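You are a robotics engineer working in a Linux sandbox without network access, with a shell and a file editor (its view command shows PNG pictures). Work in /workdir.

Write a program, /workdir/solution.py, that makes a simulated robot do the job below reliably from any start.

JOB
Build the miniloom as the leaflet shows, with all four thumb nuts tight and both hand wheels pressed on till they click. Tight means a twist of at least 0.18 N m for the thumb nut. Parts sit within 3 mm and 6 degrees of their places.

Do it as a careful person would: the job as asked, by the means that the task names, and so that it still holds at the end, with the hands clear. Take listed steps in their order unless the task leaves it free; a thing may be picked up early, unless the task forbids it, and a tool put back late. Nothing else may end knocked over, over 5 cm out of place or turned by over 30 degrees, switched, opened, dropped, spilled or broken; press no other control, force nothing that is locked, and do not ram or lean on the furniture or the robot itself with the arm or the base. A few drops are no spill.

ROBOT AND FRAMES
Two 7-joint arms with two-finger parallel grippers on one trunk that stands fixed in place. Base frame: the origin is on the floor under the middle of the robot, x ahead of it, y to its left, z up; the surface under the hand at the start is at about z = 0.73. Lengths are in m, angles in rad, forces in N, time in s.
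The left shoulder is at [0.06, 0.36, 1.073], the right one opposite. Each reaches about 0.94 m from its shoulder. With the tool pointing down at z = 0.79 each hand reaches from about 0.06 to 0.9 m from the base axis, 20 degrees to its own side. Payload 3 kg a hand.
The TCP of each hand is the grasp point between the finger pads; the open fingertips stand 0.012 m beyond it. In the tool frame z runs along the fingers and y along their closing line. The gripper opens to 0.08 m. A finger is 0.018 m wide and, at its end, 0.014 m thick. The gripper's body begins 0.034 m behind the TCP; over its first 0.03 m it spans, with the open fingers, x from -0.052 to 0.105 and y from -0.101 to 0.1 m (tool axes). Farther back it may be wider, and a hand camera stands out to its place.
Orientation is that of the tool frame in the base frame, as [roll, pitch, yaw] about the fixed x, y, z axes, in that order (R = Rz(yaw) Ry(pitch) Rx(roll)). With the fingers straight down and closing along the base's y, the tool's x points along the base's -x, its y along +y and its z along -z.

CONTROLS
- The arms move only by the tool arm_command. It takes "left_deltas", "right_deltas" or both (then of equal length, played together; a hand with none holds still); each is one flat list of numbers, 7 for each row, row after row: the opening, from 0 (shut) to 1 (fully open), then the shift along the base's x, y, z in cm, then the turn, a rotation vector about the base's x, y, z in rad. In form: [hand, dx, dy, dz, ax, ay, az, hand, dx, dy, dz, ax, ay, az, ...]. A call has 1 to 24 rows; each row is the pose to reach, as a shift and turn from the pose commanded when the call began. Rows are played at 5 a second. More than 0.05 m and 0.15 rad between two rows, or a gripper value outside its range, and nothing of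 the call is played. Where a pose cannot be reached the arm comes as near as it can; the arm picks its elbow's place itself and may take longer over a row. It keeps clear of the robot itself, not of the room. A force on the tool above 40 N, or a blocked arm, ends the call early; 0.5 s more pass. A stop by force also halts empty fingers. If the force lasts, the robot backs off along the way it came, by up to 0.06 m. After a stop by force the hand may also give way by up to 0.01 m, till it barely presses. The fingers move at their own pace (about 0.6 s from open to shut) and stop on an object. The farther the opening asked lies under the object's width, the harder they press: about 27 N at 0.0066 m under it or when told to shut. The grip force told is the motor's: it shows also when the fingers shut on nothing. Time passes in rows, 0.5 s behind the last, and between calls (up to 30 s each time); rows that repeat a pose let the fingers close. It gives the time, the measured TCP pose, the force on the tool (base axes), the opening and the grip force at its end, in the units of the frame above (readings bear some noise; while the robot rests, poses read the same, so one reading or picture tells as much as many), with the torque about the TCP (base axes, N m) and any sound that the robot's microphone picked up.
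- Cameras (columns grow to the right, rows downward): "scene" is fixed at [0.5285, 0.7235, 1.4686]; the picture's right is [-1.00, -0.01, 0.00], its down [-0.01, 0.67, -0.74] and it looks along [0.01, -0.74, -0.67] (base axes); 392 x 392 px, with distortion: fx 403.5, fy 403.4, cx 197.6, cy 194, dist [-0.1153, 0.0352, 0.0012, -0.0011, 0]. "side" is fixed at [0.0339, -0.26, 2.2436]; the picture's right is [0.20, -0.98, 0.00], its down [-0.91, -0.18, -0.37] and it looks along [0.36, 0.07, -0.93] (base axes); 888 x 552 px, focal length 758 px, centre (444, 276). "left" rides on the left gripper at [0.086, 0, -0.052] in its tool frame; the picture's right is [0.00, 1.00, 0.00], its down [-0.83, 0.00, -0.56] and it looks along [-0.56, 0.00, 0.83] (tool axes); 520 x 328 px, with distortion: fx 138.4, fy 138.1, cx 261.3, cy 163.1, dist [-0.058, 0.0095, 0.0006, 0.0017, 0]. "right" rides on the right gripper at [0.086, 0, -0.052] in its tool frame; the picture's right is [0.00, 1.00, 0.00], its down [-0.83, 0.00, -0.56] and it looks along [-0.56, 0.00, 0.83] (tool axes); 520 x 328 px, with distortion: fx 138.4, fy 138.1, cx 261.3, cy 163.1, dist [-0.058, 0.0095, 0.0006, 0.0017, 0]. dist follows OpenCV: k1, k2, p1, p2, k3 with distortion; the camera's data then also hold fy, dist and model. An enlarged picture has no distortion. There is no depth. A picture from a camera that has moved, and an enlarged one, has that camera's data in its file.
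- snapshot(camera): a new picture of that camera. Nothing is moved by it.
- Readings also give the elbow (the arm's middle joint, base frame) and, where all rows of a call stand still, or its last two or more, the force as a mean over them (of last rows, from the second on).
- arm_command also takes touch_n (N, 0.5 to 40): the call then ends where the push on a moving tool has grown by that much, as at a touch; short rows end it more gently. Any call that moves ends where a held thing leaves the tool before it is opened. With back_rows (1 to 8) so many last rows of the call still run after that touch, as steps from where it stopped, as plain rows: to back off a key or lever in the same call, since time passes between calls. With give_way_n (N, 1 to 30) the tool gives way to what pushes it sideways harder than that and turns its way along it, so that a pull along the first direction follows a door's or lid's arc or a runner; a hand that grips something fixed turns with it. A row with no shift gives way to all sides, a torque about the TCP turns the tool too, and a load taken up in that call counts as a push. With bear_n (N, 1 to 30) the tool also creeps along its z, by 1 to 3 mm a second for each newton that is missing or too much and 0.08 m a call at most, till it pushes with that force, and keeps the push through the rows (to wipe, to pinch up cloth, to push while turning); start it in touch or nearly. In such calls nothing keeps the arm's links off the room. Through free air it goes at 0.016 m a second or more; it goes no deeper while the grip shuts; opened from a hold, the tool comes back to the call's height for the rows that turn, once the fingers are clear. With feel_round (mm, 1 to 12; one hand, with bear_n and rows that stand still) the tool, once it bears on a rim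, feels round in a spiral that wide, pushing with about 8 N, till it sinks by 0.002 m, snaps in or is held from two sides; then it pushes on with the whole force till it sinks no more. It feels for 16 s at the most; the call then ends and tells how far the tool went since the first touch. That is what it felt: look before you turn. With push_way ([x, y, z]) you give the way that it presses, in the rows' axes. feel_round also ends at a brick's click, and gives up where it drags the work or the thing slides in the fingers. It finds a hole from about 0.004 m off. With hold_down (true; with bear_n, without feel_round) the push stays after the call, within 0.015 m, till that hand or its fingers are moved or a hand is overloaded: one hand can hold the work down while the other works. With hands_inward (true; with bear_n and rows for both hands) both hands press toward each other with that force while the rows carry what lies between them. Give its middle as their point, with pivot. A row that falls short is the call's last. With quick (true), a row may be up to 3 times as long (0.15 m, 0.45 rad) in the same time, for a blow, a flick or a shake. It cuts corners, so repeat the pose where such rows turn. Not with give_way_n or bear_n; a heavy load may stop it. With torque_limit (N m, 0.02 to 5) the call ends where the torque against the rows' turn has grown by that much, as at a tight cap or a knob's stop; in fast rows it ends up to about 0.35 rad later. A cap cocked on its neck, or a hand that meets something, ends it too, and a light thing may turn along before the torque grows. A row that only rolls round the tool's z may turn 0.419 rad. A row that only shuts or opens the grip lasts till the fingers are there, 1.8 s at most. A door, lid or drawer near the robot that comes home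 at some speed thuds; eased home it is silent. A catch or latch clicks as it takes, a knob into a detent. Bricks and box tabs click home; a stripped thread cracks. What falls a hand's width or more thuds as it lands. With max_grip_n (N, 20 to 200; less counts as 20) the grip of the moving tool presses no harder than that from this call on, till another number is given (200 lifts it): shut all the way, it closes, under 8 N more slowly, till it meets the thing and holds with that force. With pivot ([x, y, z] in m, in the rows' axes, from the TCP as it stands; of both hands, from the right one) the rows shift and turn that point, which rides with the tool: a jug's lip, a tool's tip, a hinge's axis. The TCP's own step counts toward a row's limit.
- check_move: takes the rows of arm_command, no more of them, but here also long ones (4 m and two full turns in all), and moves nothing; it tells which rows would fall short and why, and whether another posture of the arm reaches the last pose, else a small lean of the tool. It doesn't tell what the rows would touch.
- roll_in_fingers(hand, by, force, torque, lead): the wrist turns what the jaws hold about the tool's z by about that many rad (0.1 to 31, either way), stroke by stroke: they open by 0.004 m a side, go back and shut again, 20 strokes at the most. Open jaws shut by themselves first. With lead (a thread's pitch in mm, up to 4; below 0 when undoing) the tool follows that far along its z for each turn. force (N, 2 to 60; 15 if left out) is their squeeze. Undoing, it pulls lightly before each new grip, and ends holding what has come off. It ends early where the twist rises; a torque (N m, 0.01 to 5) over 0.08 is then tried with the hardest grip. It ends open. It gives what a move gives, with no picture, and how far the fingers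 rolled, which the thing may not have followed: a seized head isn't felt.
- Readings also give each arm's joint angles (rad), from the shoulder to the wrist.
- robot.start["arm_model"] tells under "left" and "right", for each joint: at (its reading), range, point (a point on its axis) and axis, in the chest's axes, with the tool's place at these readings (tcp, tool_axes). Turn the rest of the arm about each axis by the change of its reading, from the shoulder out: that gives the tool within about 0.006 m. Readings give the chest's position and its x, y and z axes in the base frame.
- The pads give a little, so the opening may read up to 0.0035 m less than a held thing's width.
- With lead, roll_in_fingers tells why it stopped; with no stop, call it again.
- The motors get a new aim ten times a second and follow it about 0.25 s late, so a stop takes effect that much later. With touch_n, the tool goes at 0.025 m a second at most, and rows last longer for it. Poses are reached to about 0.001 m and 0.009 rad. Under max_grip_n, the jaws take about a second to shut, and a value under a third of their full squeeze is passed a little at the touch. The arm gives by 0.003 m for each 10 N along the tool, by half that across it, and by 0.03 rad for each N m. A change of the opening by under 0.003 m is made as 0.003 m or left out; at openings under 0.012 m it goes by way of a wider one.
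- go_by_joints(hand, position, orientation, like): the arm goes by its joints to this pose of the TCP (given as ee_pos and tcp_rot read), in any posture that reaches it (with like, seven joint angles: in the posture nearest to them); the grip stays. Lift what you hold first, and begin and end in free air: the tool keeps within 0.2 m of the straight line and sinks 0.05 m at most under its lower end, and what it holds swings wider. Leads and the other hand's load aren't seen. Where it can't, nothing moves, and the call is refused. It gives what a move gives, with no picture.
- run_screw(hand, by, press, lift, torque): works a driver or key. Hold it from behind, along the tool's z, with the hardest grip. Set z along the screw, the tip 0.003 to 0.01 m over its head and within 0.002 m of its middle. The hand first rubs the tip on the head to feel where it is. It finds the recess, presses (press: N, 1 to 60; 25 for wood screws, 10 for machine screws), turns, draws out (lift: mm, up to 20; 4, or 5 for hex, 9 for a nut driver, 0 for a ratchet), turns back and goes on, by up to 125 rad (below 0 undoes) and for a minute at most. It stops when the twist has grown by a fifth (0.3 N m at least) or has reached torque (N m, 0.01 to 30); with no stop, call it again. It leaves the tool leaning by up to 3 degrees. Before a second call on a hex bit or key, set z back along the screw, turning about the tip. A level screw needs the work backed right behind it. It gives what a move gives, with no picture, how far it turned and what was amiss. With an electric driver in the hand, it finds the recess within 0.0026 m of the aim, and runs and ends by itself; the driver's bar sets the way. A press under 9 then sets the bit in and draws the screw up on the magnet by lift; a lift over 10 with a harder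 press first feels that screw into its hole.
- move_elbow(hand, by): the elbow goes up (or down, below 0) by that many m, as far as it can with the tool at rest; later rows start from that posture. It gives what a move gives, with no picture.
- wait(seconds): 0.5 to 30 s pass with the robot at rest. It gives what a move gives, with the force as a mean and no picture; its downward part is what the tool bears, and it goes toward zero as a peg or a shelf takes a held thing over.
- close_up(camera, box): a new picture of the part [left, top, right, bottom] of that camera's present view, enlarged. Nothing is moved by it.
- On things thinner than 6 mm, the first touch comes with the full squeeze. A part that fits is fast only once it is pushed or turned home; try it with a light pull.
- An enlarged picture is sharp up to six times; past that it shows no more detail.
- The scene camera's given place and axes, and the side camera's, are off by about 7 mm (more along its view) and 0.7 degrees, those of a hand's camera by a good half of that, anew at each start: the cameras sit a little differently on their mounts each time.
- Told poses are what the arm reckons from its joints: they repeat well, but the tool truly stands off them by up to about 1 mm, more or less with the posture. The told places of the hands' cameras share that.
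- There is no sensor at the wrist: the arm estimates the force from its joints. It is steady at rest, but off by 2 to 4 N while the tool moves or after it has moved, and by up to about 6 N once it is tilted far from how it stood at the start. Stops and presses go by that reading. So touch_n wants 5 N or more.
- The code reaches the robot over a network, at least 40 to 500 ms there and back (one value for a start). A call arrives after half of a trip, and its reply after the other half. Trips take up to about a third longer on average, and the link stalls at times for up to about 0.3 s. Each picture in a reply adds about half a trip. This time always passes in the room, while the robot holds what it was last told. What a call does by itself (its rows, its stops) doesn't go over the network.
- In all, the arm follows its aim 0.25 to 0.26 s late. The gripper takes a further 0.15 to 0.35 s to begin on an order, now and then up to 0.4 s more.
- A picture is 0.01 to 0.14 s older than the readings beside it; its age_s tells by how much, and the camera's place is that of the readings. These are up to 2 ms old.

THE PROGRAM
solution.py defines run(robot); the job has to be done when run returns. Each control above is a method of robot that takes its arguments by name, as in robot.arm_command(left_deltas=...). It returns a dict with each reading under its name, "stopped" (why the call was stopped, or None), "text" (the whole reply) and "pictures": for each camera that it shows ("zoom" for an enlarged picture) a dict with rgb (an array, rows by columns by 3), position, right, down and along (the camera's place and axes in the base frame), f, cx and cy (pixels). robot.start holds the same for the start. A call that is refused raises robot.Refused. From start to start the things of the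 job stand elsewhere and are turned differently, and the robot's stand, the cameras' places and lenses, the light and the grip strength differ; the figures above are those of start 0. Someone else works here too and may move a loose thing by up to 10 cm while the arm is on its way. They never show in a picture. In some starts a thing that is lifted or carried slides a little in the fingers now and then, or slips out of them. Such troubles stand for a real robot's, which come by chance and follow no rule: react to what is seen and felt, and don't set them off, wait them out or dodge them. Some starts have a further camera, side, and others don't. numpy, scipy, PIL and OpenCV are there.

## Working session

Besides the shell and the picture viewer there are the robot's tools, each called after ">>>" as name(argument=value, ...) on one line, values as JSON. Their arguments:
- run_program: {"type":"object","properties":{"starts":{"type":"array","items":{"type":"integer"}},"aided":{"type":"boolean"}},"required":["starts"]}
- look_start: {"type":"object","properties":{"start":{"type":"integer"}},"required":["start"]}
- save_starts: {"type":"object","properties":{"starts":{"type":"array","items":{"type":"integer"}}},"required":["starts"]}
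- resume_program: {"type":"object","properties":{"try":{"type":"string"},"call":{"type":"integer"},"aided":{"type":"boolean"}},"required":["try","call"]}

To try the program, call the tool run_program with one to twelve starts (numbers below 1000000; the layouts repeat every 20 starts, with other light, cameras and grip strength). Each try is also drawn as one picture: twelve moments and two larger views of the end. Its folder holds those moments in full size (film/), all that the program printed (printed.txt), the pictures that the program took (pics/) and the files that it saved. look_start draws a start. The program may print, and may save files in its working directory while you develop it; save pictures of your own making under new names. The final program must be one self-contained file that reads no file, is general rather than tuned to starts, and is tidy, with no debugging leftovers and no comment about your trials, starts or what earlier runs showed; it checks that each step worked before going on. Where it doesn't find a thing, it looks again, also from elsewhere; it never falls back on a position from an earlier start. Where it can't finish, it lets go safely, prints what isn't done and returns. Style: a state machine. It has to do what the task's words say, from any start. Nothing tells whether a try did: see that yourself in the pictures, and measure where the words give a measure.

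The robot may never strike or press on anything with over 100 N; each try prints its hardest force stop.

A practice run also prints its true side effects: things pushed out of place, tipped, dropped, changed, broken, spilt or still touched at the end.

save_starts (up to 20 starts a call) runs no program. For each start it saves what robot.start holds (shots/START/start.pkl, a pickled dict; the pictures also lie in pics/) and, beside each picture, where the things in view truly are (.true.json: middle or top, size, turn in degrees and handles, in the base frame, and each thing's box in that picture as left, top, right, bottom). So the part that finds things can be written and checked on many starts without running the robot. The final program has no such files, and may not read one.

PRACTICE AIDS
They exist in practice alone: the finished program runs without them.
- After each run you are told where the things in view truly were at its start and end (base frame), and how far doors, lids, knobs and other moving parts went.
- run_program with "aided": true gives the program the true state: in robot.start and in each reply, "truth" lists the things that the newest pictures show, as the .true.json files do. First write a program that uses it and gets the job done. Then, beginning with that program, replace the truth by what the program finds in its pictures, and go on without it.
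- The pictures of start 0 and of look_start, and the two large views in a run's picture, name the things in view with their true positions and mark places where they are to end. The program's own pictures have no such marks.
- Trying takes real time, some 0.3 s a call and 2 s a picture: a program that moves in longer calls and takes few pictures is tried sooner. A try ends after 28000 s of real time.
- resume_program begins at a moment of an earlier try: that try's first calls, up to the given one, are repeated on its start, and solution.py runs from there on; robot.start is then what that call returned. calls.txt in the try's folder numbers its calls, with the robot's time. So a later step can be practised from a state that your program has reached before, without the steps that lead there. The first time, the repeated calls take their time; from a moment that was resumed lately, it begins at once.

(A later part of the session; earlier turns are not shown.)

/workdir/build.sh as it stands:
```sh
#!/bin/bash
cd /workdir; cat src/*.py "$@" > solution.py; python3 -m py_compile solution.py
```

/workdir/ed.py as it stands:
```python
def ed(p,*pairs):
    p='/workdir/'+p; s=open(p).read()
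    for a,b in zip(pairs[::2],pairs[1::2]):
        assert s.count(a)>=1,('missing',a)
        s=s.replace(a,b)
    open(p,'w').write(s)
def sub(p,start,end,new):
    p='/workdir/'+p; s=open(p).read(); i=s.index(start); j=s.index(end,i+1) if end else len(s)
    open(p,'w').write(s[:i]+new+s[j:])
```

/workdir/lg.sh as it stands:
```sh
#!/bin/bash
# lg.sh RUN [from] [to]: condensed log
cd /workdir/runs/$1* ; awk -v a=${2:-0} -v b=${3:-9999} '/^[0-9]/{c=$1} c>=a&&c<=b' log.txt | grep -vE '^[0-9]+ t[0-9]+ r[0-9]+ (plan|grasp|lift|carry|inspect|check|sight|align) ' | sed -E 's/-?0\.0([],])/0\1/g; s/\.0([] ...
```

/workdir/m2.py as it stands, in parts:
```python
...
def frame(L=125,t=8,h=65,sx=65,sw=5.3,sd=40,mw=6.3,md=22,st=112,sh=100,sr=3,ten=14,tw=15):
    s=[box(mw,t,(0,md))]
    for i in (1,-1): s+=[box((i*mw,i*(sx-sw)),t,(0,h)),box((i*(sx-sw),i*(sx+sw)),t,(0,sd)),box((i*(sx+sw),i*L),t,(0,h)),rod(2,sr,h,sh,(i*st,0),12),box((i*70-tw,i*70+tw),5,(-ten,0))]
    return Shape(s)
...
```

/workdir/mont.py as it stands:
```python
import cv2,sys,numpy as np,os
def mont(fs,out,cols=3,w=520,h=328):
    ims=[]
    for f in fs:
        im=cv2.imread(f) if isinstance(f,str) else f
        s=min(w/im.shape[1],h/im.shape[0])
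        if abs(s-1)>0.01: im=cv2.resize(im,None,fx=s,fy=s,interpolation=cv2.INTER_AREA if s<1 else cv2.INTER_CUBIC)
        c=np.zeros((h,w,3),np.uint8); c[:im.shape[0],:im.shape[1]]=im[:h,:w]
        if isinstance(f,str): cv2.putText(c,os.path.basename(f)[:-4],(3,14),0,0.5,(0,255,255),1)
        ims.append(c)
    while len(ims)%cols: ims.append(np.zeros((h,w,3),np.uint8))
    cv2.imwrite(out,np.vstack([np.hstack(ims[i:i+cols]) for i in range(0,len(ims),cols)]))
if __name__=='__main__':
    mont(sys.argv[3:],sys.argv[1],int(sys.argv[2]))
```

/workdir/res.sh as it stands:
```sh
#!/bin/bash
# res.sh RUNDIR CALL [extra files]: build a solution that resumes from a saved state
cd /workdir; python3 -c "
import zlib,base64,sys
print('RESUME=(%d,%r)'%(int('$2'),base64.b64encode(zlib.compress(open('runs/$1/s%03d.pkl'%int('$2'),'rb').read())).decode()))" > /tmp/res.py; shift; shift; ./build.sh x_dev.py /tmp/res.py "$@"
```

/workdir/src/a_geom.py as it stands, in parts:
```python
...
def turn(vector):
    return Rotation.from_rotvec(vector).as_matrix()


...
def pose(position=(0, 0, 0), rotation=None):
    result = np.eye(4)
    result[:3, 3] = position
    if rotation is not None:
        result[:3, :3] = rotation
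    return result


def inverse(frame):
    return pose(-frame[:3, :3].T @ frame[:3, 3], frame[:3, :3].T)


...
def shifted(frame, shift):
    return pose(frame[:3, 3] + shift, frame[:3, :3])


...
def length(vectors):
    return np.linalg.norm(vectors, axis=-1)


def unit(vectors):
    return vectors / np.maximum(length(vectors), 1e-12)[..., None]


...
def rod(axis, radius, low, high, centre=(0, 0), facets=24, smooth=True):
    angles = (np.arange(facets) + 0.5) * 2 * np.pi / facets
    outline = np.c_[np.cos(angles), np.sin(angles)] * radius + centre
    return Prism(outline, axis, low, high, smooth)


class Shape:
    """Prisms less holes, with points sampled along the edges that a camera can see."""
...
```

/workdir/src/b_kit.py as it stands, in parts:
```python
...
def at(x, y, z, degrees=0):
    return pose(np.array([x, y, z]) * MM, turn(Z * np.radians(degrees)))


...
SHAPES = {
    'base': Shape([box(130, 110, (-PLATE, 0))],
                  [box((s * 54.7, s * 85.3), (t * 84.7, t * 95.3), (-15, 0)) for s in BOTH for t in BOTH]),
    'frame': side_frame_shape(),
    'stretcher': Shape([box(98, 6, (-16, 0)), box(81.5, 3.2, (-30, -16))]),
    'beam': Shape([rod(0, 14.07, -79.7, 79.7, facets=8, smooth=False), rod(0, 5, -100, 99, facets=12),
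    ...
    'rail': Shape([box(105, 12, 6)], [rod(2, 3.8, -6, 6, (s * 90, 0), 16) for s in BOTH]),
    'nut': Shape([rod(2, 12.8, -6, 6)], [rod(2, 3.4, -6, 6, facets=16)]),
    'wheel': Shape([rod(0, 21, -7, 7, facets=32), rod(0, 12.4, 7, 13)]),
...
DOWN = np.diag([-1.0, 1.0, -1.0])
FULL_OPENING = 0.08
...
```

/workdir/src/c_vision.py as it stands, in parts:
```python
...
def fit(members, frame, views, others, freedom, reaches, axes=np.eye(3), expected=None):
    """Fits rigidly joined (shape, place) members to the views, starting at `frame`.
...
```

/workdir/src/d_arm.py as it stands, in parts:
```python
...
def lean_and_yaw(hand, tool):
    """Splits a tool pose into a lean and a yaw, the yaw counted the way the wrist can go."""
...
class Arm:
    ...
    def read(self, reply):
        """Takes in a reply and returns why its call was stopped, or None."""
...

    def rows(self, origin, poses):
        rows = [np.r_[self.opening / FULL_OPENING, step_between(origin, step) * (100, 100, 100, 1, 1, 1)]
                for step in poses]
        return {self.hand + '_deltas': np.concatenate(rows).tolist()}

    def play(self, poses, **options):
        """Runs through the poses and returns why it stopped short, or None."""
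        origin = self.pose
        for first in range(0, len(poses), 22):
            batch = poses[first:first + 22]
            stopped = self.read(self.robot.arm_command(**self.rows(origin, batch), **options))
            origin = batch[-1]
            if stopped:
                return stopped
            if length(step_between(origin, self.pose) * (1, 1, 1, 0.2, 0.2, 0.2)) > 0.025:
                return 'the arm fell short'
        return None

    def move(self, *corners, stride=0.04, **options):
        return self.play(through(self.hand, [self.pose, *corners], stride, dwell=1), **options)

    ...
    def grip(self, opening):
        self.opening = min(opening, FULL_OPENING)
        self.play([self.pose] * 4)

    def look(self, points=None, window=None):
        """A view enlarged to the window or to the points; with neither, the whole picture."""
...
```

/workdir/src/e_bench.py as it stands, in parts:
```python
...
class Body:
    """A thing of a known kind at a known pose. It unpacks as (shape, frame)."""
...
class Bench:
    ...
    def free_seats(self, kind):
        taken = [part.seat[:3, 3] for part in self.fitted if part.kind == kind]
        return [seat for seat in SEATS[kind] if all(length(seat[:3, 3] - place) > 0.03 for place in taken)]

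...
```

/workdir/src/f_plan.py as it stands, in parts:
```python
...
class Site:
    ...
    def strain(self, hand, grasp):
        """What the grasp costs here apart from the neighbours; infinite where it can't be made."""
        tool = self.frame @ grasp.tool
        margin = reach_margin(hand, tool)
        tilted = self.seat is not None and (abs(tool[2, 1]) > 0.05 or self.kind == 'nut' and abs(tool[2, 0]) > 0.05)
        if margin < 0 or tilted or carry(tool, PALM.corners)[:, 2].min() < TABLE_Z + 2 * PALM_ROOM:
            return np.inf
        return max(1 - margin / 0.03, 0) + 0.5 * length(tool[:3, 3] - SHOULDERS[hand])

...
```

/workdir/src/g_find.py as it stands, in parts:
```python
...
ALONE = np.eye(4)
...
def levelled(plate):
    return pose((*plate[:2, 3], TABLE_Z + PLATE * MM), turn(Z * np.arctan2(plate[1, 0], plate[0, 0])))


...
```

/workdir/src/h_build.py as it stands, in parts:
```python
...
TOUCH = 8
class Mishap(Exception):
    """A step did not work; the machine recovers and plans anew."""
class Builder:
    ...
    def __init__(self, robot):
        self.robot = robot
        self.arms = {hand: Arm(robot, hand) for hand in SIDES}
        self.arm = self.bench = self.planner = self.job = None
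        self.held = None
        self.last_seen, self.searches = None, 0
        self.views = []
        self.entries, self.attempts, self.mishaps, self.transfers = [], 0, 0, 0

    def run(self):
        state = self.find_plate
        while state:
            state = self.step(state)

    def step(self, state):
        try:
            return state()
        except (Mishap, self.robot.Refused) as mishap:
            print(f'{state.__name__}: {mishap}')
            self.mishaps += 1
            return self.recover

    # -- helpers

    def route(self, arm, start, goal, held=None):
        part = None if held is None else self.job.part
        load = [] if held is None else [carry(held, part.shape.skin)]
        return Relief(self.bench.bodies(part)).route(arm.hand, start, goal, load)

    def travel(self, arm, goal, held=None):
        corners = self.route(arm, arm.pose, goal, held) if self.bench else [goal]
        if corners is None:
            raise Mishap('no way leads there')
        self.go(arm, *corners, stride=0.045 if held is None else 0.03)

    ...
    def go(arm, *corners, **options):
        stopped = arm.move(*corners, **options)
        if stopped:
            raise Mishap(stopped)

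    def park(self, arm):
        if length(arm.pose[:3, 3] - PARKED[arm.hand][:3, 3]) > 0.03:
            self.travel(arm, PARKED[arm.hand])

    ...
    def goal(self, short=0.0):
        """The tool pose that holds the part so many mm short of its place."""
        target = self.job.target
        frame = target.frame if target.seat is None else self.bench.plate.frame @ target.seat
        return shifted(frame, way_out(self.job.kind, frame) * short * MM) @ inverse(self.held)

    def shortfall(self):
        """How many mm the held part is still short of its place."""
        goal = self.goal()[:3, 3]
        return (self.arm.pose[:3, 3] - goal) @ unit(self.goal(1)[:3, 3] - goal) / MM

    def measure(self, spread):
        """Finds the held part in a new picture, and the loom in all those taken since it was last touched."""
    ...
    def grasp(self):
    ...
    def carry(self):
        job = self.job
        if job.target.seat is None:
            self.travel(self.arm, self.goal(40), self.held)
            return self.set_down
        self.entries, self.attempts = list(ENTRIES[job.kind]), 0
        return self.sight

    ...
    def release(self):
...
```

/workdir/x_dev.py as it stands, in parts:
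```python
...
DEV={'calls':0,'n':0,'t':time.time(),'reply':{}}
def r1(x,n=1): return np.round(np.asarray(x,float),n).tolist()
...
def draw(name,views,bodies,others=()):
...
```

>>> run_program(starts=[16])

```text
start 16: the program ran to its end; ended at 516 s after 247 calls; force stops 0; side effects: sl nut3 is still touched; picture: runs/014_start16/film.png
truly, at the start (base frame, m): side frame middle [0.63, 0.095, 0.79], turned -90.0 degrees; keeper strip middle [0.634, 0.147, 0.735], turned -89.0 degrees; cross rail middle [0.618, 0.191, 0.736], turned 2.0 degrees; loom beam middle [0.659, 0.269, 0.743], turned -92.0 degrees; heddle block middle [0.524, 0.252, 0.76], turned -19.0 degrees; side frame middle [0.63, -0.265, 0.79], turned -90.0 degrees; keeper strip middle [0.657, -0.311, 0.735], turned -91.0 degrees; cross rail middle [0.542, -0.579, 0.736], turned 10.0 degrees; loom beam middle [0.732, -0.395, 0.743], turned -77.0 degrees; heddle block middle [0.414, -0.19, 0.76], turned -142.0 degrees; stretcher middle [0.63, 0.318, 0.747], turned 0.0 degrees; small heddle middle [0.63, -0.488, 0.773], turned 0.0 degrees; thumb nut middle [0.434, 0.23, 0.736], turned 140.0 degrees; thumb nut middle [0.43, -0.04, 0.736], turned -142.0 degrees; hand wheel middle [0.45, 0.29, 0.761], turned 90.0 degrees; thumb nut middle [0.522, -0.388, 0.736], turned -128.0 degrees
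truly, at the end (base frame, m): side frame middle [0.605, 0.005, 0.794], turned 90.0 degrees; keeper strip middle [0.606, 0.005, 0.821], turned -90.0 degrees; cross rail middle [0.498, -0.084, 0.832], turned -90.0 degrees; loom beam middle [0.54, -0.09, 0.795], turned 0.0 degrees; heddle block middle [0.524, 0.252, 0.76], turned -19.0 degrees; side frame middle [0.605, -0.175, 0.794], turned -90.0 degrees; keeper strip middle [0.605, -0.174, 0.821], turned 90.0 degrees; cross rail middle [0.713, -0.086, 0.832], turned 90.0 degrees; loom beam middle [0.67, -0.09, 0.795], turned 0.0 degrees; heddle block middle [0.414, -0.19, 0.76], turned -142.0 degrees; stretcher middle [0.605, -0.084, 0.775], turned 90.0 degrees; small heddle middle [0.63, -0.488, 0.773], turned 0.0 degrees; thumb nut middle [0.434, 0.23, 0.736], turned 140.0 degrees; thumb nut middle [0.43, -0.04, 0.736], turned -142.0 degrees; hand wheel middle [0.45, 0.29, 0.761], turned 90.0 degrees; thumb nut middle [0.522, -0.388, 0.736], turned -128.0 degrees
```

```bash
cd /workdir; ./lg.sh 014 | grep -vE 'locate|loom \[(1|0.[89])|held \[(1|0.[89])|touch'
```

```text
0 t0 r0 find_plate 
3 t6 r5 calibrate 
21 t47 r34 survey 
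   found heddle[24 -403]0.66 frame[25 180]0.82 frame[25 -180]0.79 wheel[-155 378]0.77 wheel[-156 -392]0.58 beam[131 -309]0.75 beam[60 355]0.73 stretcher[25 404]0.74 keepe
42 t87 r74 approach == right frame mid 20 pitch 0 cost 0.6 from [25 -180 -3] to [0 -90 0] 
   check: right hand would fall short: row 4 5 6 (row 4: joint 7 at its end (1 is at the shoulder); short by 0.008 m and 0.401 rad; another posture of the arm reaches the
43 t87 r81 approach == right frame mid 20 pitch 0 cost 0.6 from [25 -180 -3] to [0 -90 0] 
   check: right hand would fall short: row 7 8 (row 7: joint 7 at its end (1 is at the shoulder); short by 0.004 m and 0.593 rad; another posture of the arm reaches the l
45 t87 r82 approach == right frame mid 20 pitch 0 cost 0.7 from [25 -180 -3] to [0 -90 0] 
57 t120 r105 insert short 17.9 err [0.9 -0.8 0 -3.6 1.9 0.1] F [-0.8 0.6 0.1] w 16.0
58 t123 r110 release short 0.4 err [0.1 -0.2 0 1.6 -3.1 0.1] F [-1.3 -2.4 5.8] w 16.0
61 t127 r115 approach == left frame mid 20 pitch 0 cost 0.7 from [25 180 -4] to [-1 90 0] 
   check: left hand would fall short: row 4 5 6 (row 4: joint 7 at its end (1 is at the shoulder); short by 0.031 m and 0.716 rad; another posture of the arm reaches the 
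63 t133 r119 approach == left frame mid 20 pitch 0 cost 0.7 from [25 180 -4] to [-1 90 0] 
77 t163 r151 insert short 17.9 err [0.1 -0.1 0 1.8 0.6 -9.2] F [1.5 -1.2 2.2] w 16.0
78 t166 r156 release short 0.1 err [0 0.1 0 -4.4 -1.4 -0.2] F [-1 2.1 2.3] w 16.0
81 t170 r162 approach == left stretcher mid -51 pitch 12 cost 2.0 from [25 404 11] to [0 0 40] 
   check: left hand would fall short: row 4 5 6 (row 4: joint 2 7 at its end (1 is at the shoulder); short by 0.035 m and 1.693 rad; another posture of the arm reaches th
82 t170 r163 approach == left stretcher mid -51 pitch 12 cost 2.0 from [25 404 11] to [0 0 40] 
94 t193 r188 insert short 60.9 err [0.1 0.3 0 2.3 -5.1 -0.5] F [0.7 -2.3 0.7] w 12.0
96 t200 r197 release short -0.5 err [0.3 -0.2 0 3.3 -0.2 0.6] F [-0.3 0.2 3.9] w 12.0
99 t204 r202 approach == left beam mid -10 pitch 0 cost 0.8 from [60 355 -7] to [-65 0 46] 
112 t228 r226 insert short 39.2 err [0.1 -0.3 0 4.5 -4.1 -2.9] F [1.8 0.8 0.1] w 25.6
113 t233 r235 release short 0.3 err [-0.5 0 0 2.5 1.1 4.1] F [-1.7 -3 2.3] w 25.6
116 t237 r240 approach == right beam mid 10 pitch 0 cost 1.3 from [131 -309 -6] to [66 0 46] 
130 t269 r267 insert short 39.1 err [0.2 -0.2 0 -3.5 -1.6 5.9] F [-0.4 0.6 2] w 25.6
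131 t273 r277 release short -0.5 err [0.4 -0.3 0 3.5 2.4 -3.1] F [-1.5 -0.5 5.9] w 25.6
134 t278 r285 approach == left keeper mid -30 pitch 0 cost 1.8 from [28 232 -14] to [-1 90 71] 
141 t295 r296 search 
   found heddle[24 -403]0.66 wheel[-155 378]0.77 wheel[-156 -392]0.58 keeper[51 -226]0.79 rail[-63 -495]0.79 rail[12 276]0.69 block[-82 337]0.76 block[-191 -106]0.76 nut[
148 t309 r307 approach == right keeper mid -30 pitch 0 cost 2.3 from [51 -226 -15] to [0 -90 71] 
163 t346 r345 insert short 40.4 err [-0.1 -0.2 0 -4.6 1.1 -5.8] F [-0.1 0.8 1.8] w 15.6
164 t351 r359 release short 0.3 err [0.2 -0.7 0 6.5 -0.9 3.4] F [-3.4 -0.3 7.4] w 15.6
167 t356 r366 approach == left keeper mid -103 pitch -12 cost 4.3 from [-12 245 -15] to [-12 228 -15] ASIDE
178 t380 r387 set_down short 39.5 err [0.2 0.1 0 -1.6 -5.6 1.3] F [-0.2 -1.9 0.7] w 15.6
179 t383 r391 release short 0.3 err [-0.3 -0.3 0 5.5 3.4 1.6] F [-2.4 0.6 5.6] w 15.6
182 t387 r395 approach == left keeper mid -30 pitch 0 cost 2.2 from [-12 228 -15] to [-1 90 71] 
194 t408 r417 insert short 40.7 err [-0.3 -0.5 0 7 -3.4 1.2] F [-0.2 1.2 1.1] w 15.6
195 t413 r424 release short -0.0 err [0.6 0.5 0 -0.2 -0.4 0.9] F [-0.7 1 6.5] w 15.6
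198 t418 r430 approach == left rail mid -12 pitch 0 cost 0.7 from [12 276 -14] to [-108 0 82] 
210 t440 r451 insert short 30.3 err [-0.9 -0.6 0 5.6 -3.1 -0.2] F [-0.1 0.9 1.9] w 23.2
211 t444 r464 release short -0.2 err [0.1 0.7 0 -6.4 0 -0.3] F [2.5 2.6 6.5] w 23.2
214 t449 r472 approach == right rail mid -11 pitch -25 cost 2.7 from [-63 -495 -14] to [109 0 82] 
229 t482 r500 insert short 29.6 err [-0.4 0.3 0 3.6 -3.9 2.1] F [-1.6 -3 2.2] w 23.2
230 t486 r508 release short -0.5 err [0.4 -0.5 0 0.7 2.6 1.1] F [-1.1 -3.2 4.2] w 23.2
233 t490 r515 approach == right nut mid 0 pitch 0 cost 1.1 from [-121 -249 -14] to [-107 -91 94] 
   held [0.69 0.59] 54 [-0.8 -0.2 -0.4 0.1 1 0]
   loom [0.76 0.69] 516 [-0.3 1 0 -1.9 0.8 3.6]
   held [0.62 0.51] 55 [-0.4 -0.2 0.1 0.1 5 0]
   loom [0.77 0.73] 563 [0 1.3 -0.2 -1.8 1.2 1]
247 t515 r538 insert short 18.3 err [0.3 0.2 0 -4.1 5.2 2.9] F [0.4 0 0.4] w 24.8
```

```bash
cd /workdir; python3 - <<'E'
from ed import *
sub('src/d_arm.py','    def rows(self','    def play','''    def rows(self, origin, poses):
        rows, last = [], np.zeros(3)
        for step in (step_between(origin, target) for target in poses):
            last = min((step[3:] + whole * 2 * np.pi * unit(step[3:]) for whole in (0, -1, 1)),
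                       key=lambda rotation: length(rotation - last))
            rows += [self.opening / FULL_OPENING, *(100 * step[:3]), *last]
        return {self.hand + '_deltas': [float(value) for value in rows]}

''')
E
cat >> x_dev.py <<'E'
def st(B,tag='',a=None):
    r=DEV['reply']; a=a or B.arm; print(tag,f"t{r['time_s']:.0f} short {B.shortfall():.1f} err {r1(step_between(B.goal(B.shortfall()),B.arm.pose)*1e3)} F {r1(a.force)} T {r[a.hand+'_wrist_torque']} w {a.width*1e3:.1f}")
def txt(): t=DEV['reply']['text']; print('  >>',' | '.join(l for l in t.split('\n') if not l.startswith(('left_','right_','time_s','chest','Waits')))[:700])
E
cat > /tmp/e.py <<'E'
def EXP(B,n):
    a=B.arm; R=B.robot
    v=a.look(carry(a.pose@B.held,SHAPES['nut'].corners)); draw('nut',[v],[(SHAPES['nut'],a.pose@inverse(B.job.grasp.tool))])
    a.move(B.goal(15),B.goal(8),stride=.002,touch_n=6); st(B,'touch')
    for i in range(3):
        a.read(R.roll_in_fingers(hand=a.hand,by=6.3,lead=1.0,torque=0.25)); st(B,'roll'); txt()
    v=a.look(carry(a.pose@B.held,SHAPES['nut'].corners*2)); draw('nut',[v],[(SHAPES['nut'],a.pose@inverse(B.job.grasp.tool))])
E
./res.sh 014_start16 247 /tmp/e.py
```

```text
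(no output)
```

>>> resume_program(try="014_start16", call=247)

```text
start 16: the program ran to its end; ended at 609 s after 6 calls; force stops 0; side effects: none; picture: runs/015_start16/film.png
truly, at the start (base frame, m): side frame middle [0.63, 0.095, 0.79], turned -90.0 degrees; keeper strip middle [0.634, 0.147, 0.735], turned -89.0 degrees; cross rail middle [0.618, 0.191, 0.736], turned 2.0 degrees; loom beam middle [0.659, 0.269, 0.743], turned -92.0 degrees; heddle block middle [0.524, 0.252, 0.76], turned -19.0 degrees; side frame middle [0.63, -0.265, 0.79], turned -90.0 degrees; keeper strip middle [0.657, -0.311, 0.735], turned -91.0 degrees; cross rail middle [0.542, -0.579, 0.736], turned 10.0 degrees; loom beam middle [0.732, -0.395, 0.743], turned -77.0 degrees; heddle block middle [0.414, -0.19, 0.76], turned -142.0 degrees; stretcher middle [0.63, 0.318, 0.747], turned 0.0 degrees; small heddle middle [0.63, -0.488, 0.773], turned 0.0 degrees; thumb nut middle [0.434, 0.23, 0.736], turned 140.0 degrees; thumb nut middle [0.43, -0.04, 0.736], turned -142.0 degrees; hand wheel middle [0.45, 0.29, 0.761], turned 90.0 degrees; thumb nut middle [0.522, -0.388, 0.736], turned -128.0 degrees
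truly, at the end (base frame, m): side frame middle [0.605, 0.005, 0.794], turned 90.0 degrees; keeper strip middle [0.606, 0.005, 0.821], turned -90.0 degrees; cross rail middle [0.498, -0.086, 0.832], turned -90.0 degrees; loom beam middle [0.54, -0.092, 0.795], turned 0.0 degrees; heddle block middle [0.524, 0.252, 0.76], turned -19.0 degrees; side frame middle [0.604, -0.175, 0.794], turned -90.0 degrees; keeper strip middle [0.605, -0.174, 0.821], turned 90.0 degrees; cross rail middle [0.713, -0.086, 0.832], turned 90.0 degrees; loom beam middle [0.67, -0.092, 0.795], turned 0.0 degrees; heddle block middle [0.414, -0.19, 0.76], turned -142.0 degrees; stretcher middle [0.605, -0.085, 0.775], turned 90.0 degrees; small heddle middle [0.63, -0.488, 0.773], turned 0.0 degrees; thumb nut middle [0.434, 0.23, 0.736], turned 140.0 degrees; thumb nut middle [0.43, -0.04, 0.736], turned -142.0 degrees; hand wheel middle [0.45, 0.29, 0.761], turned 90.0 degrees; thumb nut middle [0.522, -0.388, 0.736], turned -128.0 degrees
touch t519 short 8.0 err [0.2, -0.0, 0.0, -2.1, 5.2, 2.9] F [0.6, -0.7, 0.6] T [0.13, 0.04, -0.28] w 24.8
roll t548 short 7.0 err [-0.3, -0.1, 0.0, -1.0, 11.2, -29.1] F [0.4, 0.3, 1.2] T [-0.04, -0.06, -0.11] w 39.2
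  >> fingers rolled: 6.301 | strokes: 4
roll t578 short 6.4 err [-0.0, 0.2, 0.0, -8.8, 14.4, -48.2] F [-0.8, -1.6, -0.3] T [0.04, 0.07, -0.05] w 39.2
  >> fingers rolled: 6.301 | strokes: 4
roll t608 short 5.0 err [-0.0, 0.5, 0.0, -13.7, 14.6, -63.2] F [-1.1, -1.2, 1.4] T [0.16, 0.0, -0.12] w 39.2
  >> fingers rolled: 6.301 | strokes: 4
```

```bash
cd /workdir; ls runs/015_start16/*.jpg; python3 -c "
from mont import mont;import glob
mont(sorted(glob.glob('runs/015_start16/*.jpg')),'pics/o.png',2,700,440)"
```

```text
runs/015_start16/o248_nut.jpg
runs/015_start16/o253_nut.jpg
```

View /workdir/pics/o.png

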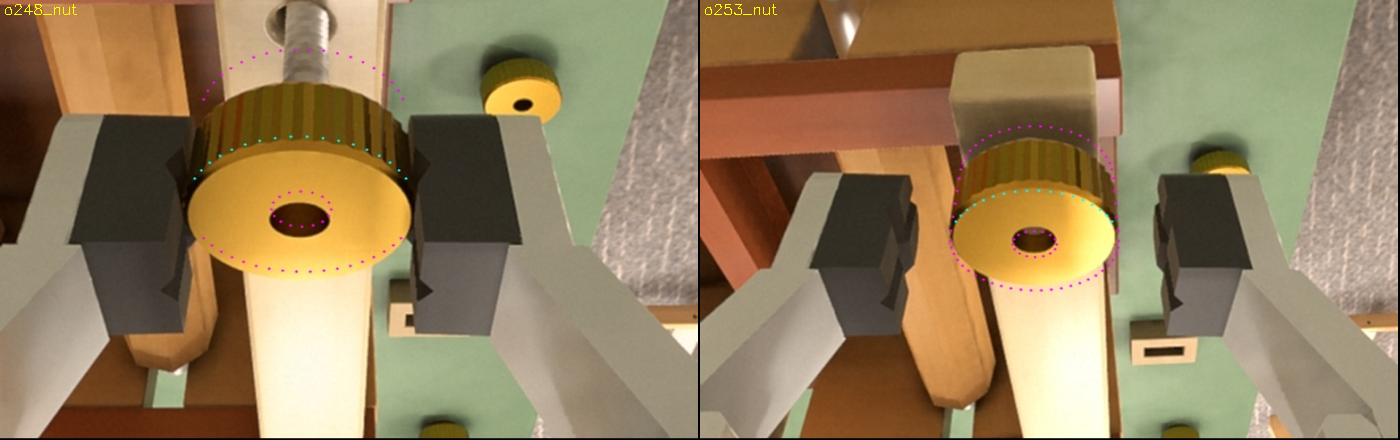

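```bash
cd /workdir; python3 - <<'E'
from ed import *
ed('src/b_kit.py',"Shape([rod(2, 12.8, -6, 6)], [rod(2, 3.4, -6, 6, facets=16)])","Shape([rod(2, 12.7, -2, 6), rod(2, 7, -6, -2, facets=16)], [rod(2, 3.3, -6, 6, facets=16)])")
ed('x_dev.py',"f\"t{r['time_s']:.0f} short","f\"t{r['time_s']:.0f} r{time.time()-DEV['t']:.0f} short")
E
cat > /tmp/e.py <<'E'
def EXP(B,n):
    a=B.arm; R=B.robot; B.held=inverse(B.job.grasp.tool)
    def see():
        T=a.pose@B.held; v=a.look(carry(T,SHAPES['nut'].corners*2)); F=fit([(SHAPES['nut'],ALONE)],T,[v],[],(.3,.3,4,.1,.1,.1),(4,3,2,1,1)); draw('nut',[v],[(SHAPES['nut'],F.frame)]); print('   nut',r1(F.quality,2),r1((F.frame[2,3]-.75)*1e3-94))
    see()
    a.move(B.goal(15),B.goal(0),stride=.002,touch_n=6); st(B,'touch'); see()
    print([ (k,v) for k,v in DEV['reply'].items() if 'allow' in k],DEV['reply']['right_joint angles'])
    for i in range(6):
        r=R.roll_in_fingers(hand=a.hand,by=12.6,lead=1.0,torque=0.25); a.read(r); st(B,'roll'); txt(); see()
        if r['fingers rolled']<12: print({k:v for k,v in r.items() if not k.startswith(('left','right','text'))}); break
        a.move(B.goal(B.shortfall()))
    r=R.roll_in_fingers(hand=a.hand,by=2,lead=1.0,torque=0.25); a.read(r); st(B,'again'); txt(); see()
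    a.move(B.goal(0)); a.grip(0); st(B,'grip')
    for i in range(6): a.play([a.pose@at(0,0,0,1.5)]*3); st(B,'twist')
    a.grip(.04)
E
./res.sh 014_start16 247 /tmp/e.py
```

```text
(no output)
```

>>> resume_program(try="014_start16", call=247)

```text
start 16: the program ran to its end; ended at 797 s after 28 calls; force stops 0; side effects: none; picture: runs/016_start16/film.png
truly, at the start (base frame, m): side frame middle [0.63, 0.095, 0.79], turned -90.0 degrees; keeper strip middle [0.634, 0.147, 0.735], turned -89.0 degrees; cross rail middle [0.618, 0.191, 0.736], turned 2.0 degrees; loom beam middle [0.659, 0.269, 0.743], turned -92.0 degrees; heddle block middle [0.524, 0.252, 0.76], turned -19.0 degrees; side frame middle [0.63, -0.265, 0.79], turned -90.0 degrees; keeper strip middle [0.657, -0.311, 0.735], turned -91.0 degrees; cross rail middle [0.542, -0.579, 0.736], turned 10.0 degrees; loom beam middle [0.732, -0.395, 0.743], turned -77.0 degrees; heddle block middle [0.414, -0.19, 0.76], turned -142.0 degrees; stretcher middle [0.63, 0.318, 0.747], turned 0.0 degrees; small heddle middle [0.63, -0.488, 0.773], turned 0.0 degrees; thumb nut middle [0.434, 0.23, 0.736], turned 140.0 degrees; thumb nut middle [0.43, -0.04, 0.736], turned -142.0 degrees; hand wheel middle [0.45, 0.29, 0.761], turned 90.0 degrees; thumb nut middle [0.522, -0.388, 0.736], turned -128.0 degrees
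truly, at the end (base frame, m): side frame middle [0.605, 0.005, 0.794], turned 90.0 degrees; keeper strip middle [0.606, 0.006, 0.821], turned -90.0 degrees; cross rail middle [0.498, -0.085, 0.832], turned -90.0 degrees; loom beam middle [0.54, -0.092, 0.795], turned 0.0 degrees; heddle block middle [0.524, 0.252, 0.76], turned -19.0 degrees; side frame middle [0.605, -0.175, 0.794], turned -90.0 degrees; keeper strip middle [0.605, -0.174, 0.821], turned 90.0 degrees; cross rail middle [0.713, -0.086, 0.832], turned 90.0 degrees; loom beam middle [0.67, -0.092, 0.795], turned 0.0 degrees; heddle block middle [0.414, -0.19, 0.76], turned -142.0 degrees; stretcher middle [0.605, -0.085, 0.775], turned 90.0 degrees; small heddle middle [0.63, -0.488, 0.773], turned 0.0 degrees; thumb nut middle [0.434, 0.23, 0.736], turned 140.0 degrees; thumb nut middle [0.43, -0.04, 0.736], turned -142.0 degrees; hand wheel middle [0.45, 0.29, 0.761], turned 90.0 degrees; thumb nut middle [0.522, -0.388, 0.736], turned -128.0 degrees
   nut 0.92 19.1
touch t519 r9 short 5.5 err [-0.4, 0.3, 0.0, -3.2, 0.4, 2.8] F [0.0, -1.1, 0.8] T [0.15, -0.03, -0.23] w 24.8
   nut 0.94 6.6
[("right joints allow a turn about the tool's z of", [2.967, -3.316])] [2.203, -0.691, -1.866, 2.403, -1.014, 0.81, -0.48]
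roll t571 r200 short 4.5 err [-0.4, -0.8, 0.0, -14.0, 12.7, -37.3] F [0.9, 0.3, 1.5] T [-0.07, 0.12, -0.16] w 39.2
  >> fingers rolled: 12.601 | strokes: 6
   nut 0.91 4.5
roll t625 r403 short 3.3 err [-0.4, -0.6, 0.0, 2.0, 11.4, -39.2] F [-0.7, -0.1, 2.1] T [-0.1, -0.07, -0.21] w 39.2
  >> fingers rolled: 12.601 | strokes: 6
   nut 0.92 2.3
roll t678 r580 short 1.1 err [-0.5, -0.7, 0.0, -8.0, 7.6, -43.2] F [0.4, -0.4, 1.3] T [0.13, 0.09, -0.06] w 39.2
  >> fingers rolled: 12.601 | strokes: 6
   nut 0.94 0.5
roll t740 r726 short -2.2 err [-0.4, -1.6, 0.0, -7.3, -9.6, -29.1] F [1.0, 0.1, 0.9] T [-0.11, 0.1, -0.07] w 39.2
  >> fingers rolled: 12.601 | strokes: 6
   nut 0.9 1.2
roll t770 r830 short -2.7 err [-0.2, -0.6, 0.0, 3.1, -0.9, 437.8] F [0.7, 0.5, 0.0] T [0.03, 0.14, -0.2] w 39.2
  >> fingers rolled: 2.688 | strokes: 4 | stopped: the twist at the wrist rose to the torque asked for
   nut 0.97 0.7
{'stopped': 'the twist at the wrist rose to the torque asked for', 'time_s': 769.5, 'chest position': [0.0001, -0.0001, 1.0729], 'chest axes': [[1.0, 0.0, 0.0], [0.0, 1.0, 0.0], [0.0, 0.0, 1.0]], 'fingers rolled': 2.688, 'strokes': 4, 'pictures': {}}
again t780 r879 short -2.6 err [0.5, 0.2, 0.0, 1.7, -4.3, -1554.2] F [-0.7, -0.7, -1.6] T [-0.02, 0.0, -0.18] w 39.2
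  >> fingers rolled: 2.007 | strokes: 2
   nut 0.46 -0.2
grip t786 r904 short -0.0 err [0.1, -0.3, 0.0, -0.2, -1.7, -6.2] F [-2.7, 2.4, 0.6] T [-0.17, -0.06, -0.35] w 24.8
twist t787 r912 short 0.2 err [0.3, 0.5, 0.0, -1.2, 0.5, -27.2] F [0.2, 1.4, -0.5] T [-0.19, -0.07, -0.01] w 24.8
twist t789 r919 short 0.2 err [0.4, 0.4, 0.0, -1.2, 0.5, -48.2] F [-1.6, 2.2, 0.2] T [-0.23, -0.05, -0.01] w 24.8
twist t790 r926 short -0.1 err [0.2, 0.3, 0.0, -1.2, -0.5, -79.2] F [-0.2, 0.6, 1.0] T [-0.15, 0.16, -0.06] w 24.8
twist t792 r934 short -0.0 err [0.2, 0.3, 0.0, -1.2, -0.5, -100.2] F [0.4, 0.6, -0.4] T [-0.1, 0.04, 0.08] w 24.8
twist t793 r939 short 0.1 err [0.2, 0.3, 0.0, -0.2, -0.5, -125.2] F [0.2, 1.2, -0.8] T [-0.17, 0.0, 0.07] w 24.8
twist t795 r944 short 0.3 err [0.1, 0.3, 0.0, -1.2, -0.7, -156.2] F [-0.3, 1.3, -1.0] T [-0.12, -0.03, -0.2] w 24.8
```

```bash
cd /workdir
python3 - <<'E'
from ed import *
ed('src/h_build.py','''        self.views = []
        self.measure(6)
        return self.align
''','''        self.views = []
        self.measure(6)
        return self.brace if self.job.kind == 'wheel' and not self.braced else self.align

    def brace(self):
        """The left hand takes hold of the left side of the loom, opposite the wheel's seat."""
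        left = self.arms['left']
        hold = levelled(self.bench.plate.frame) @ at(np.sign(self.job.target.seat[0, 3]) * 46, 90, 63) @ pose(rotation=DOWN)
        left.opening = 0.034
        self.travel(left, shifted(hold, 0.035 * Z))
        self.braced = True
        self.go(left, hold, stride=0.005, touch_n=TOUCH)
        left.grip(0)
        if abs(left.width - 0.016) > 0.004:
            raise Mishap('the left hand has no hold on the loom')
        self.views = []
        return self.align

    def unbrace(self):
        left = self.arms['left']
        if self.braced:
            left.grip(0.034)
            left.move(shifted(left.pose, 0.07 * Z))
            self.braced = False
''','self.held = None\n        self.last','self.held, self.braced = None, False\n        self.last')
ed('src/f_plan.py',"        if margin < 0 or tilted or","        bracing = self.seat is not None and self.kind == 'wheel' and hand == 'left'\n        if margin < 0 or tilted or bracing or")
E
cat > /tmp/e.py <<'E'
def EXP(B,n):
    a=B.arm; R=B.robot; B.held=inverse(B.job.grasp.tool); B.braced=False
    def see():
        T=a.pose@B.held; v=a.look(carry(T,SHAPES['nut'].corners*2)); F=fit([(SHAPES['nut'],ALONE)],T,[v],[],(.3,.3,4,.1,.1,.1),(4,3,2,1,1)); print('   nut',r1(F.quality,2),r1((F.frame[2,3]-.75)*1e3-94))
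    def raw(rows,**k): return a.read(R.arm_command(**{a.hand+'_deltas':[float(x) for r in rows for x in r]},**k))
    def tz(): return DEV['reply'][a.hand+'_wrist_torque'][2]
    def q7(): return DEV['reply'][a.hand+'_joint angles'][6]
    def rolls(g,ang,dz=0,step=.41): return [[g,0,0,dz,0,0,-x] for x in np.linspace(0,ang,int(abs(ang)/step)+2)[1:]]
    a.move(B.goal(15),B.goal(0),stride=.002,touch_n=6); st(B,'touch'); h=B.shortfall()
    for i in range(9):
        ang=1.75-q7()
        raw([[0,0,0,0,0,0,0],[0,0,0,-.08,0,0,0]]+rolls(0,ang,-.08)); st(B,f'fwd {ang:.2f} q7 {q7()}'); h=max(h-ang/6.28,0)
        raw([[.46,0,0,0,0,0,0]]+rolls(.46,-5.0)); a.opening=.037
        T=pose(B.goal(h)[:3,3],turn(Z*lean_and_yaw(a.hand,a.pose)[1])@DOWN); e=r1(step_between(T,a.pose)*1e3); a.play([T]); print('   back',q7(),e)
        if i%2==0 or i>6: see()
    for g in (.46,0):
        o=[]; raw([[g,0,0,0,0,0,0]]*2)
        for i in range(7): raw(rolls(g,.08,0,.03)+[[g,0,0,0,0,0,-.08]]*2); o.append(tz())
        print('tz',g,o)
        for lim in (.15,.25,.35,.5,.7):
            t0=tz(); q=q7(); s=raw(rolls(g,.25,0,.03),torque_limit=lim); print('  lim',lim,bool(s),t0,tz(),r1(q7()-q,3))
            if not g: raw([[.46,0,0,0,0,0,0]]*2+[[0,0,0,0,0,0,0]]*2)
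    b=B.bench
    for p in [p for p in b.loose if p.kind=='nut' and p is not B.job.part]: b.loose.remove(p); b.fixed.append(p)
    s=B.release()
    for seat in b.free_seats('nut'): b.fitted.append(Body('nut',b.plate.frame@seat,seat))
    s=B.plan
    while s and s.__name__!='insert': s=B.step(s)
    a=B.arm; st(B,'wheel')
    a.move(B.goal(15),B.goal(-4),stride=.002,touch_n=7); st(B,'touch'); B.views=[]; B.measure(3)
    for i in range(9):
        a.move(shifted(a.pose,Y*.002),stride=.001); st(B,'push'); txt(); print('     L',DEV['reply']['left_force'],DEV['reply']['left_ee_pos'])
        if a.force[1]<-31: break
    a.move(shifted(a.pose,Y*a.force[1]*.00035)); st(B,'ease'); a.grip(.055); a.move(shifted(a.pose,(Z-Y)*.03)); B.unbrace()
    a.move(shifted(a.pose,Z*.15)); B.park(B.arms['left']); T=B.goal()@B.held
    a.move(pose(T[:3,3]+Z*.14,DOWN)@at(-86,0,52)); v=a.look(carry(T,SHAPES['wheel'].corners*2)); draw('wheel',[v],[(SHAPES['wheel'],T)]+[tuple(p) for p in b.fitted])
E
./res.sh 014_start16 247 /tmp/e.py
```

```text
(no output)
```

>>> resume_program(try="014_start16", call=247)

```text
start 16: the program ran to its end; ended at 745 s after 105 calls; force stops 0; side effects: none; picture: runs/017_start16/film.png
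truly, at the start (base frame, m): side frame middle [0.63, 0.095, 0.79], turned -90.0 degrees; keeper strip middle [0.634, 0.147, 0.735], turned -89.0 degrees; cross rail middle [0.618, 0.191, 0.736], turned 2.0 degrees; loom beam middle [0.659, 0.269, 0.743], turned -92.0 degrees; heddle block middle [0.524, 0.252, 0.76], turned -19.0 degrees; side frame middle [0.63, -0.265, 0.79], turned -90.0 degrees; keeper strip middle [0.657, -0.311, 0.735], turned -91.0 degrees; cross rail middle [0.542, -0.579, 0.736], turned 10.0 degrees; loom beam middle [0.732, -0.395, 0.743], turned -77.0 degrees; heddle block middle [0.414, -0.19, 0.76], turned -142.0 degrees; stretcher middle [0.63, 0.318, 0.747], turned 0.0 degrees; small heddle middle [0.63, -0.488, 0.773], turned 0.0 degrees; thumb nut middle [0.434, 0.23, 0.736], turned 140.0 degrees; thumb nut middle [0.43, -0.04, 0.736], turned -142.0 degrees; hand wheel middle [0.45, 0.29, 0.761], turned 90.0 degrees; thumb nut middle [0.522, -0.388, 0.736], turned -128.0 degrees
truly, at the end (base frame, m): side frame middle [0.606, 0.009, 0.794], turned 90.0 degrees; keeper strip middle [0.606, 0.009, 0.821], turned -90.0 degrees; cross rail middle [0.499, -0.081, 0.832], turned -90.0 degrees; loom beam middle [0.54, -0.087, 0.795], turned 0.0 degrees; heddle block middle [0.524, 0.252, 0.76], turned -19.0 degrees; side frame middle [0.606, -0.17, 0.794], turned -90.0 degrees; keeper strip middle [0.606, -0.17, 0.821], turned 90.0 degrees; cross rail middle [0.713, -0.081, 0.832], turned 90.0 degrees; loom beam middle [0.671, -0.088, 0.795], turned 0.0 degrees; heddle block middle [0.414, -0.19, 0.76], turned -142.0 degrees; stretcher middle [0.606, -0.081, 0.775], turned 90.0 degrees; small heddle middle [0.63, -0.488, 0.773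], turned 0.0 degrees; thumb nut middle [0.434, 0.23, 0.736], turned 140.0 degrees; thumb nut middle [0.43, -0.04, 0.736], turned -142.0 degrees; hand wheel middle [0.45, 0.29, 0.761], turned 90.0 degrees; thumb nut middle [0.522, -0.388, 0.736], turned -128.0 degrees
15 0.225
  lim 0.7 False 0.03 0.15 0.226
wheel t704 r493 short 18.8 err [-0.6, -0.0, -0.2, 0.3, 0.1, -0.3] F [-0.6, -2.9, 1.1] T [0.03, -0.25, -0.23] w 40.8
touch t708 r512 short -2.4 err [0.7, 0.0, 0.4, 0.3, 0.1, -0.3] F [-0.2, -3.7, 1.2] T [0.08, -0.19, -0.26] w 40.8
push t710 r522 short -2.6 err [0.5, 0.0, 0.2, 0.2, 0.3, -2.7] F [-2.5, -7.1, 2.5] T [0.01, -0.18, -0.25] w 40.8
  >> right joints allow a turn about the tool's z of: [4.363, -2.793]
     L [0.0, 1.7, 0.2] [0.5591, 0.0048, 0.8161]
push t711 r530 short -3.2 err [0.6, 0.0, -0.1, -1.9, 1.2, -2.0] F [-1.8, -9.4, 1.0] T [0.0, -0.16, -0.24] w 40.8
  >> right joints allow a turn about the tool's z of: [4.363, -2.793]
     L [0.9, 3.3, -1.8] [0.5592, 0.0052, 0.8161]
push t713 r537 short -3.4 err [0.6, 0.0, -0.2, -1.9, 2.0, -3.4] F [-3.0, -15.2, 1.7] T [0.02, -0.16, -0.19] w 40.8
  >> right joints allow a turn about the tool's z of: [4.363, -2.793]
     L [-0.3, 3.5, -1.0] [0.5592, 0.0053, 0.8162]
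push t714 r545 short -3.8 err [0.5, 0.0, -0.1, -2.9, 2.0, -2.4] F [-5.0, -18.6, 3.4] T [0.03, -0.16, -0.19] w 40.8
  >> right joints allow a turn about the tool's z of: [4.363, -2.793]
     L [0.5, 4.5, -0.7] [0.5594, 0.006, 0.816]
push t716 r553 short -5.2 err [0.7, 0.0, -0.1, -2.8, 0.4, -5.6] F [-3.3, -20.5, 2.1] T [0.02, -0.15, -0.21] w 40.8
  >> right joints allow a turn about the tool's z of: [4.363, -2.793]
     L [0.3, 6.5, -1.1] [0.5596, 0.0073, 0.8161]
push t718 r561 short -5.9 err [0.7, 0.0, -0.1, -4.8, 0.3, -5.7] F [-2.6, -21.2, 0.9] T [-0.03, -0.2, -0.26] w 40.8
  >> right joints allow a turn about the tool's z of: [4.363, -2.793]
     L [0.7, 7.9, -0.7] [0.5599, 0.0075, 0.8159]
push t719 r570 short -8.0 err [0.7, 0.0, -0.3, -4.9, 2.0, -4.4] F [-4.5, -22.6, 2.5] T [0.04, -0.08, -0.08] w 40.8
  >> right joints allow a turn about the tool's z of: [4.363, -2.793] | heard: snap
     L [1.4, 10.3, -0.2] [0.5603, 0.0088, 0.8161]
push t721 r578 short -8.5 err [0.9, 0.0, -0.3, -4.8, 0.3, -3.7] F [-4.3, -25.6, 2.6] T [0.07, -0.07, -0.05] w 40.8
  >> right joints allow a turn about the tool's z of: [4.363, -2.793]
     L [1.4, 11.3, -0.1] [0.5604, 0.0092, 0.8161]
push t722 r587 short -9.6 err [0.8, 0.0, -0.3, -4.8, 0.3, -5.7] F [-3.7, -27.6, 2.5] T [0.04, -0.08, -0.05] w 40.8
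  >> right joints allow a turn about the tool's z of: [4.363, -2.793]
     L [1.5, 13.1, -0.1] [0.5604, 0.0104, 0.8163]
ease t723 r593 short -7.9 err [0.5, 0.0, -0.3, -0.8, 1.2, -5.0] F [0.6, -8.3, 1.8] T [-0.06, -0.13, -0.25] w 40.8
```

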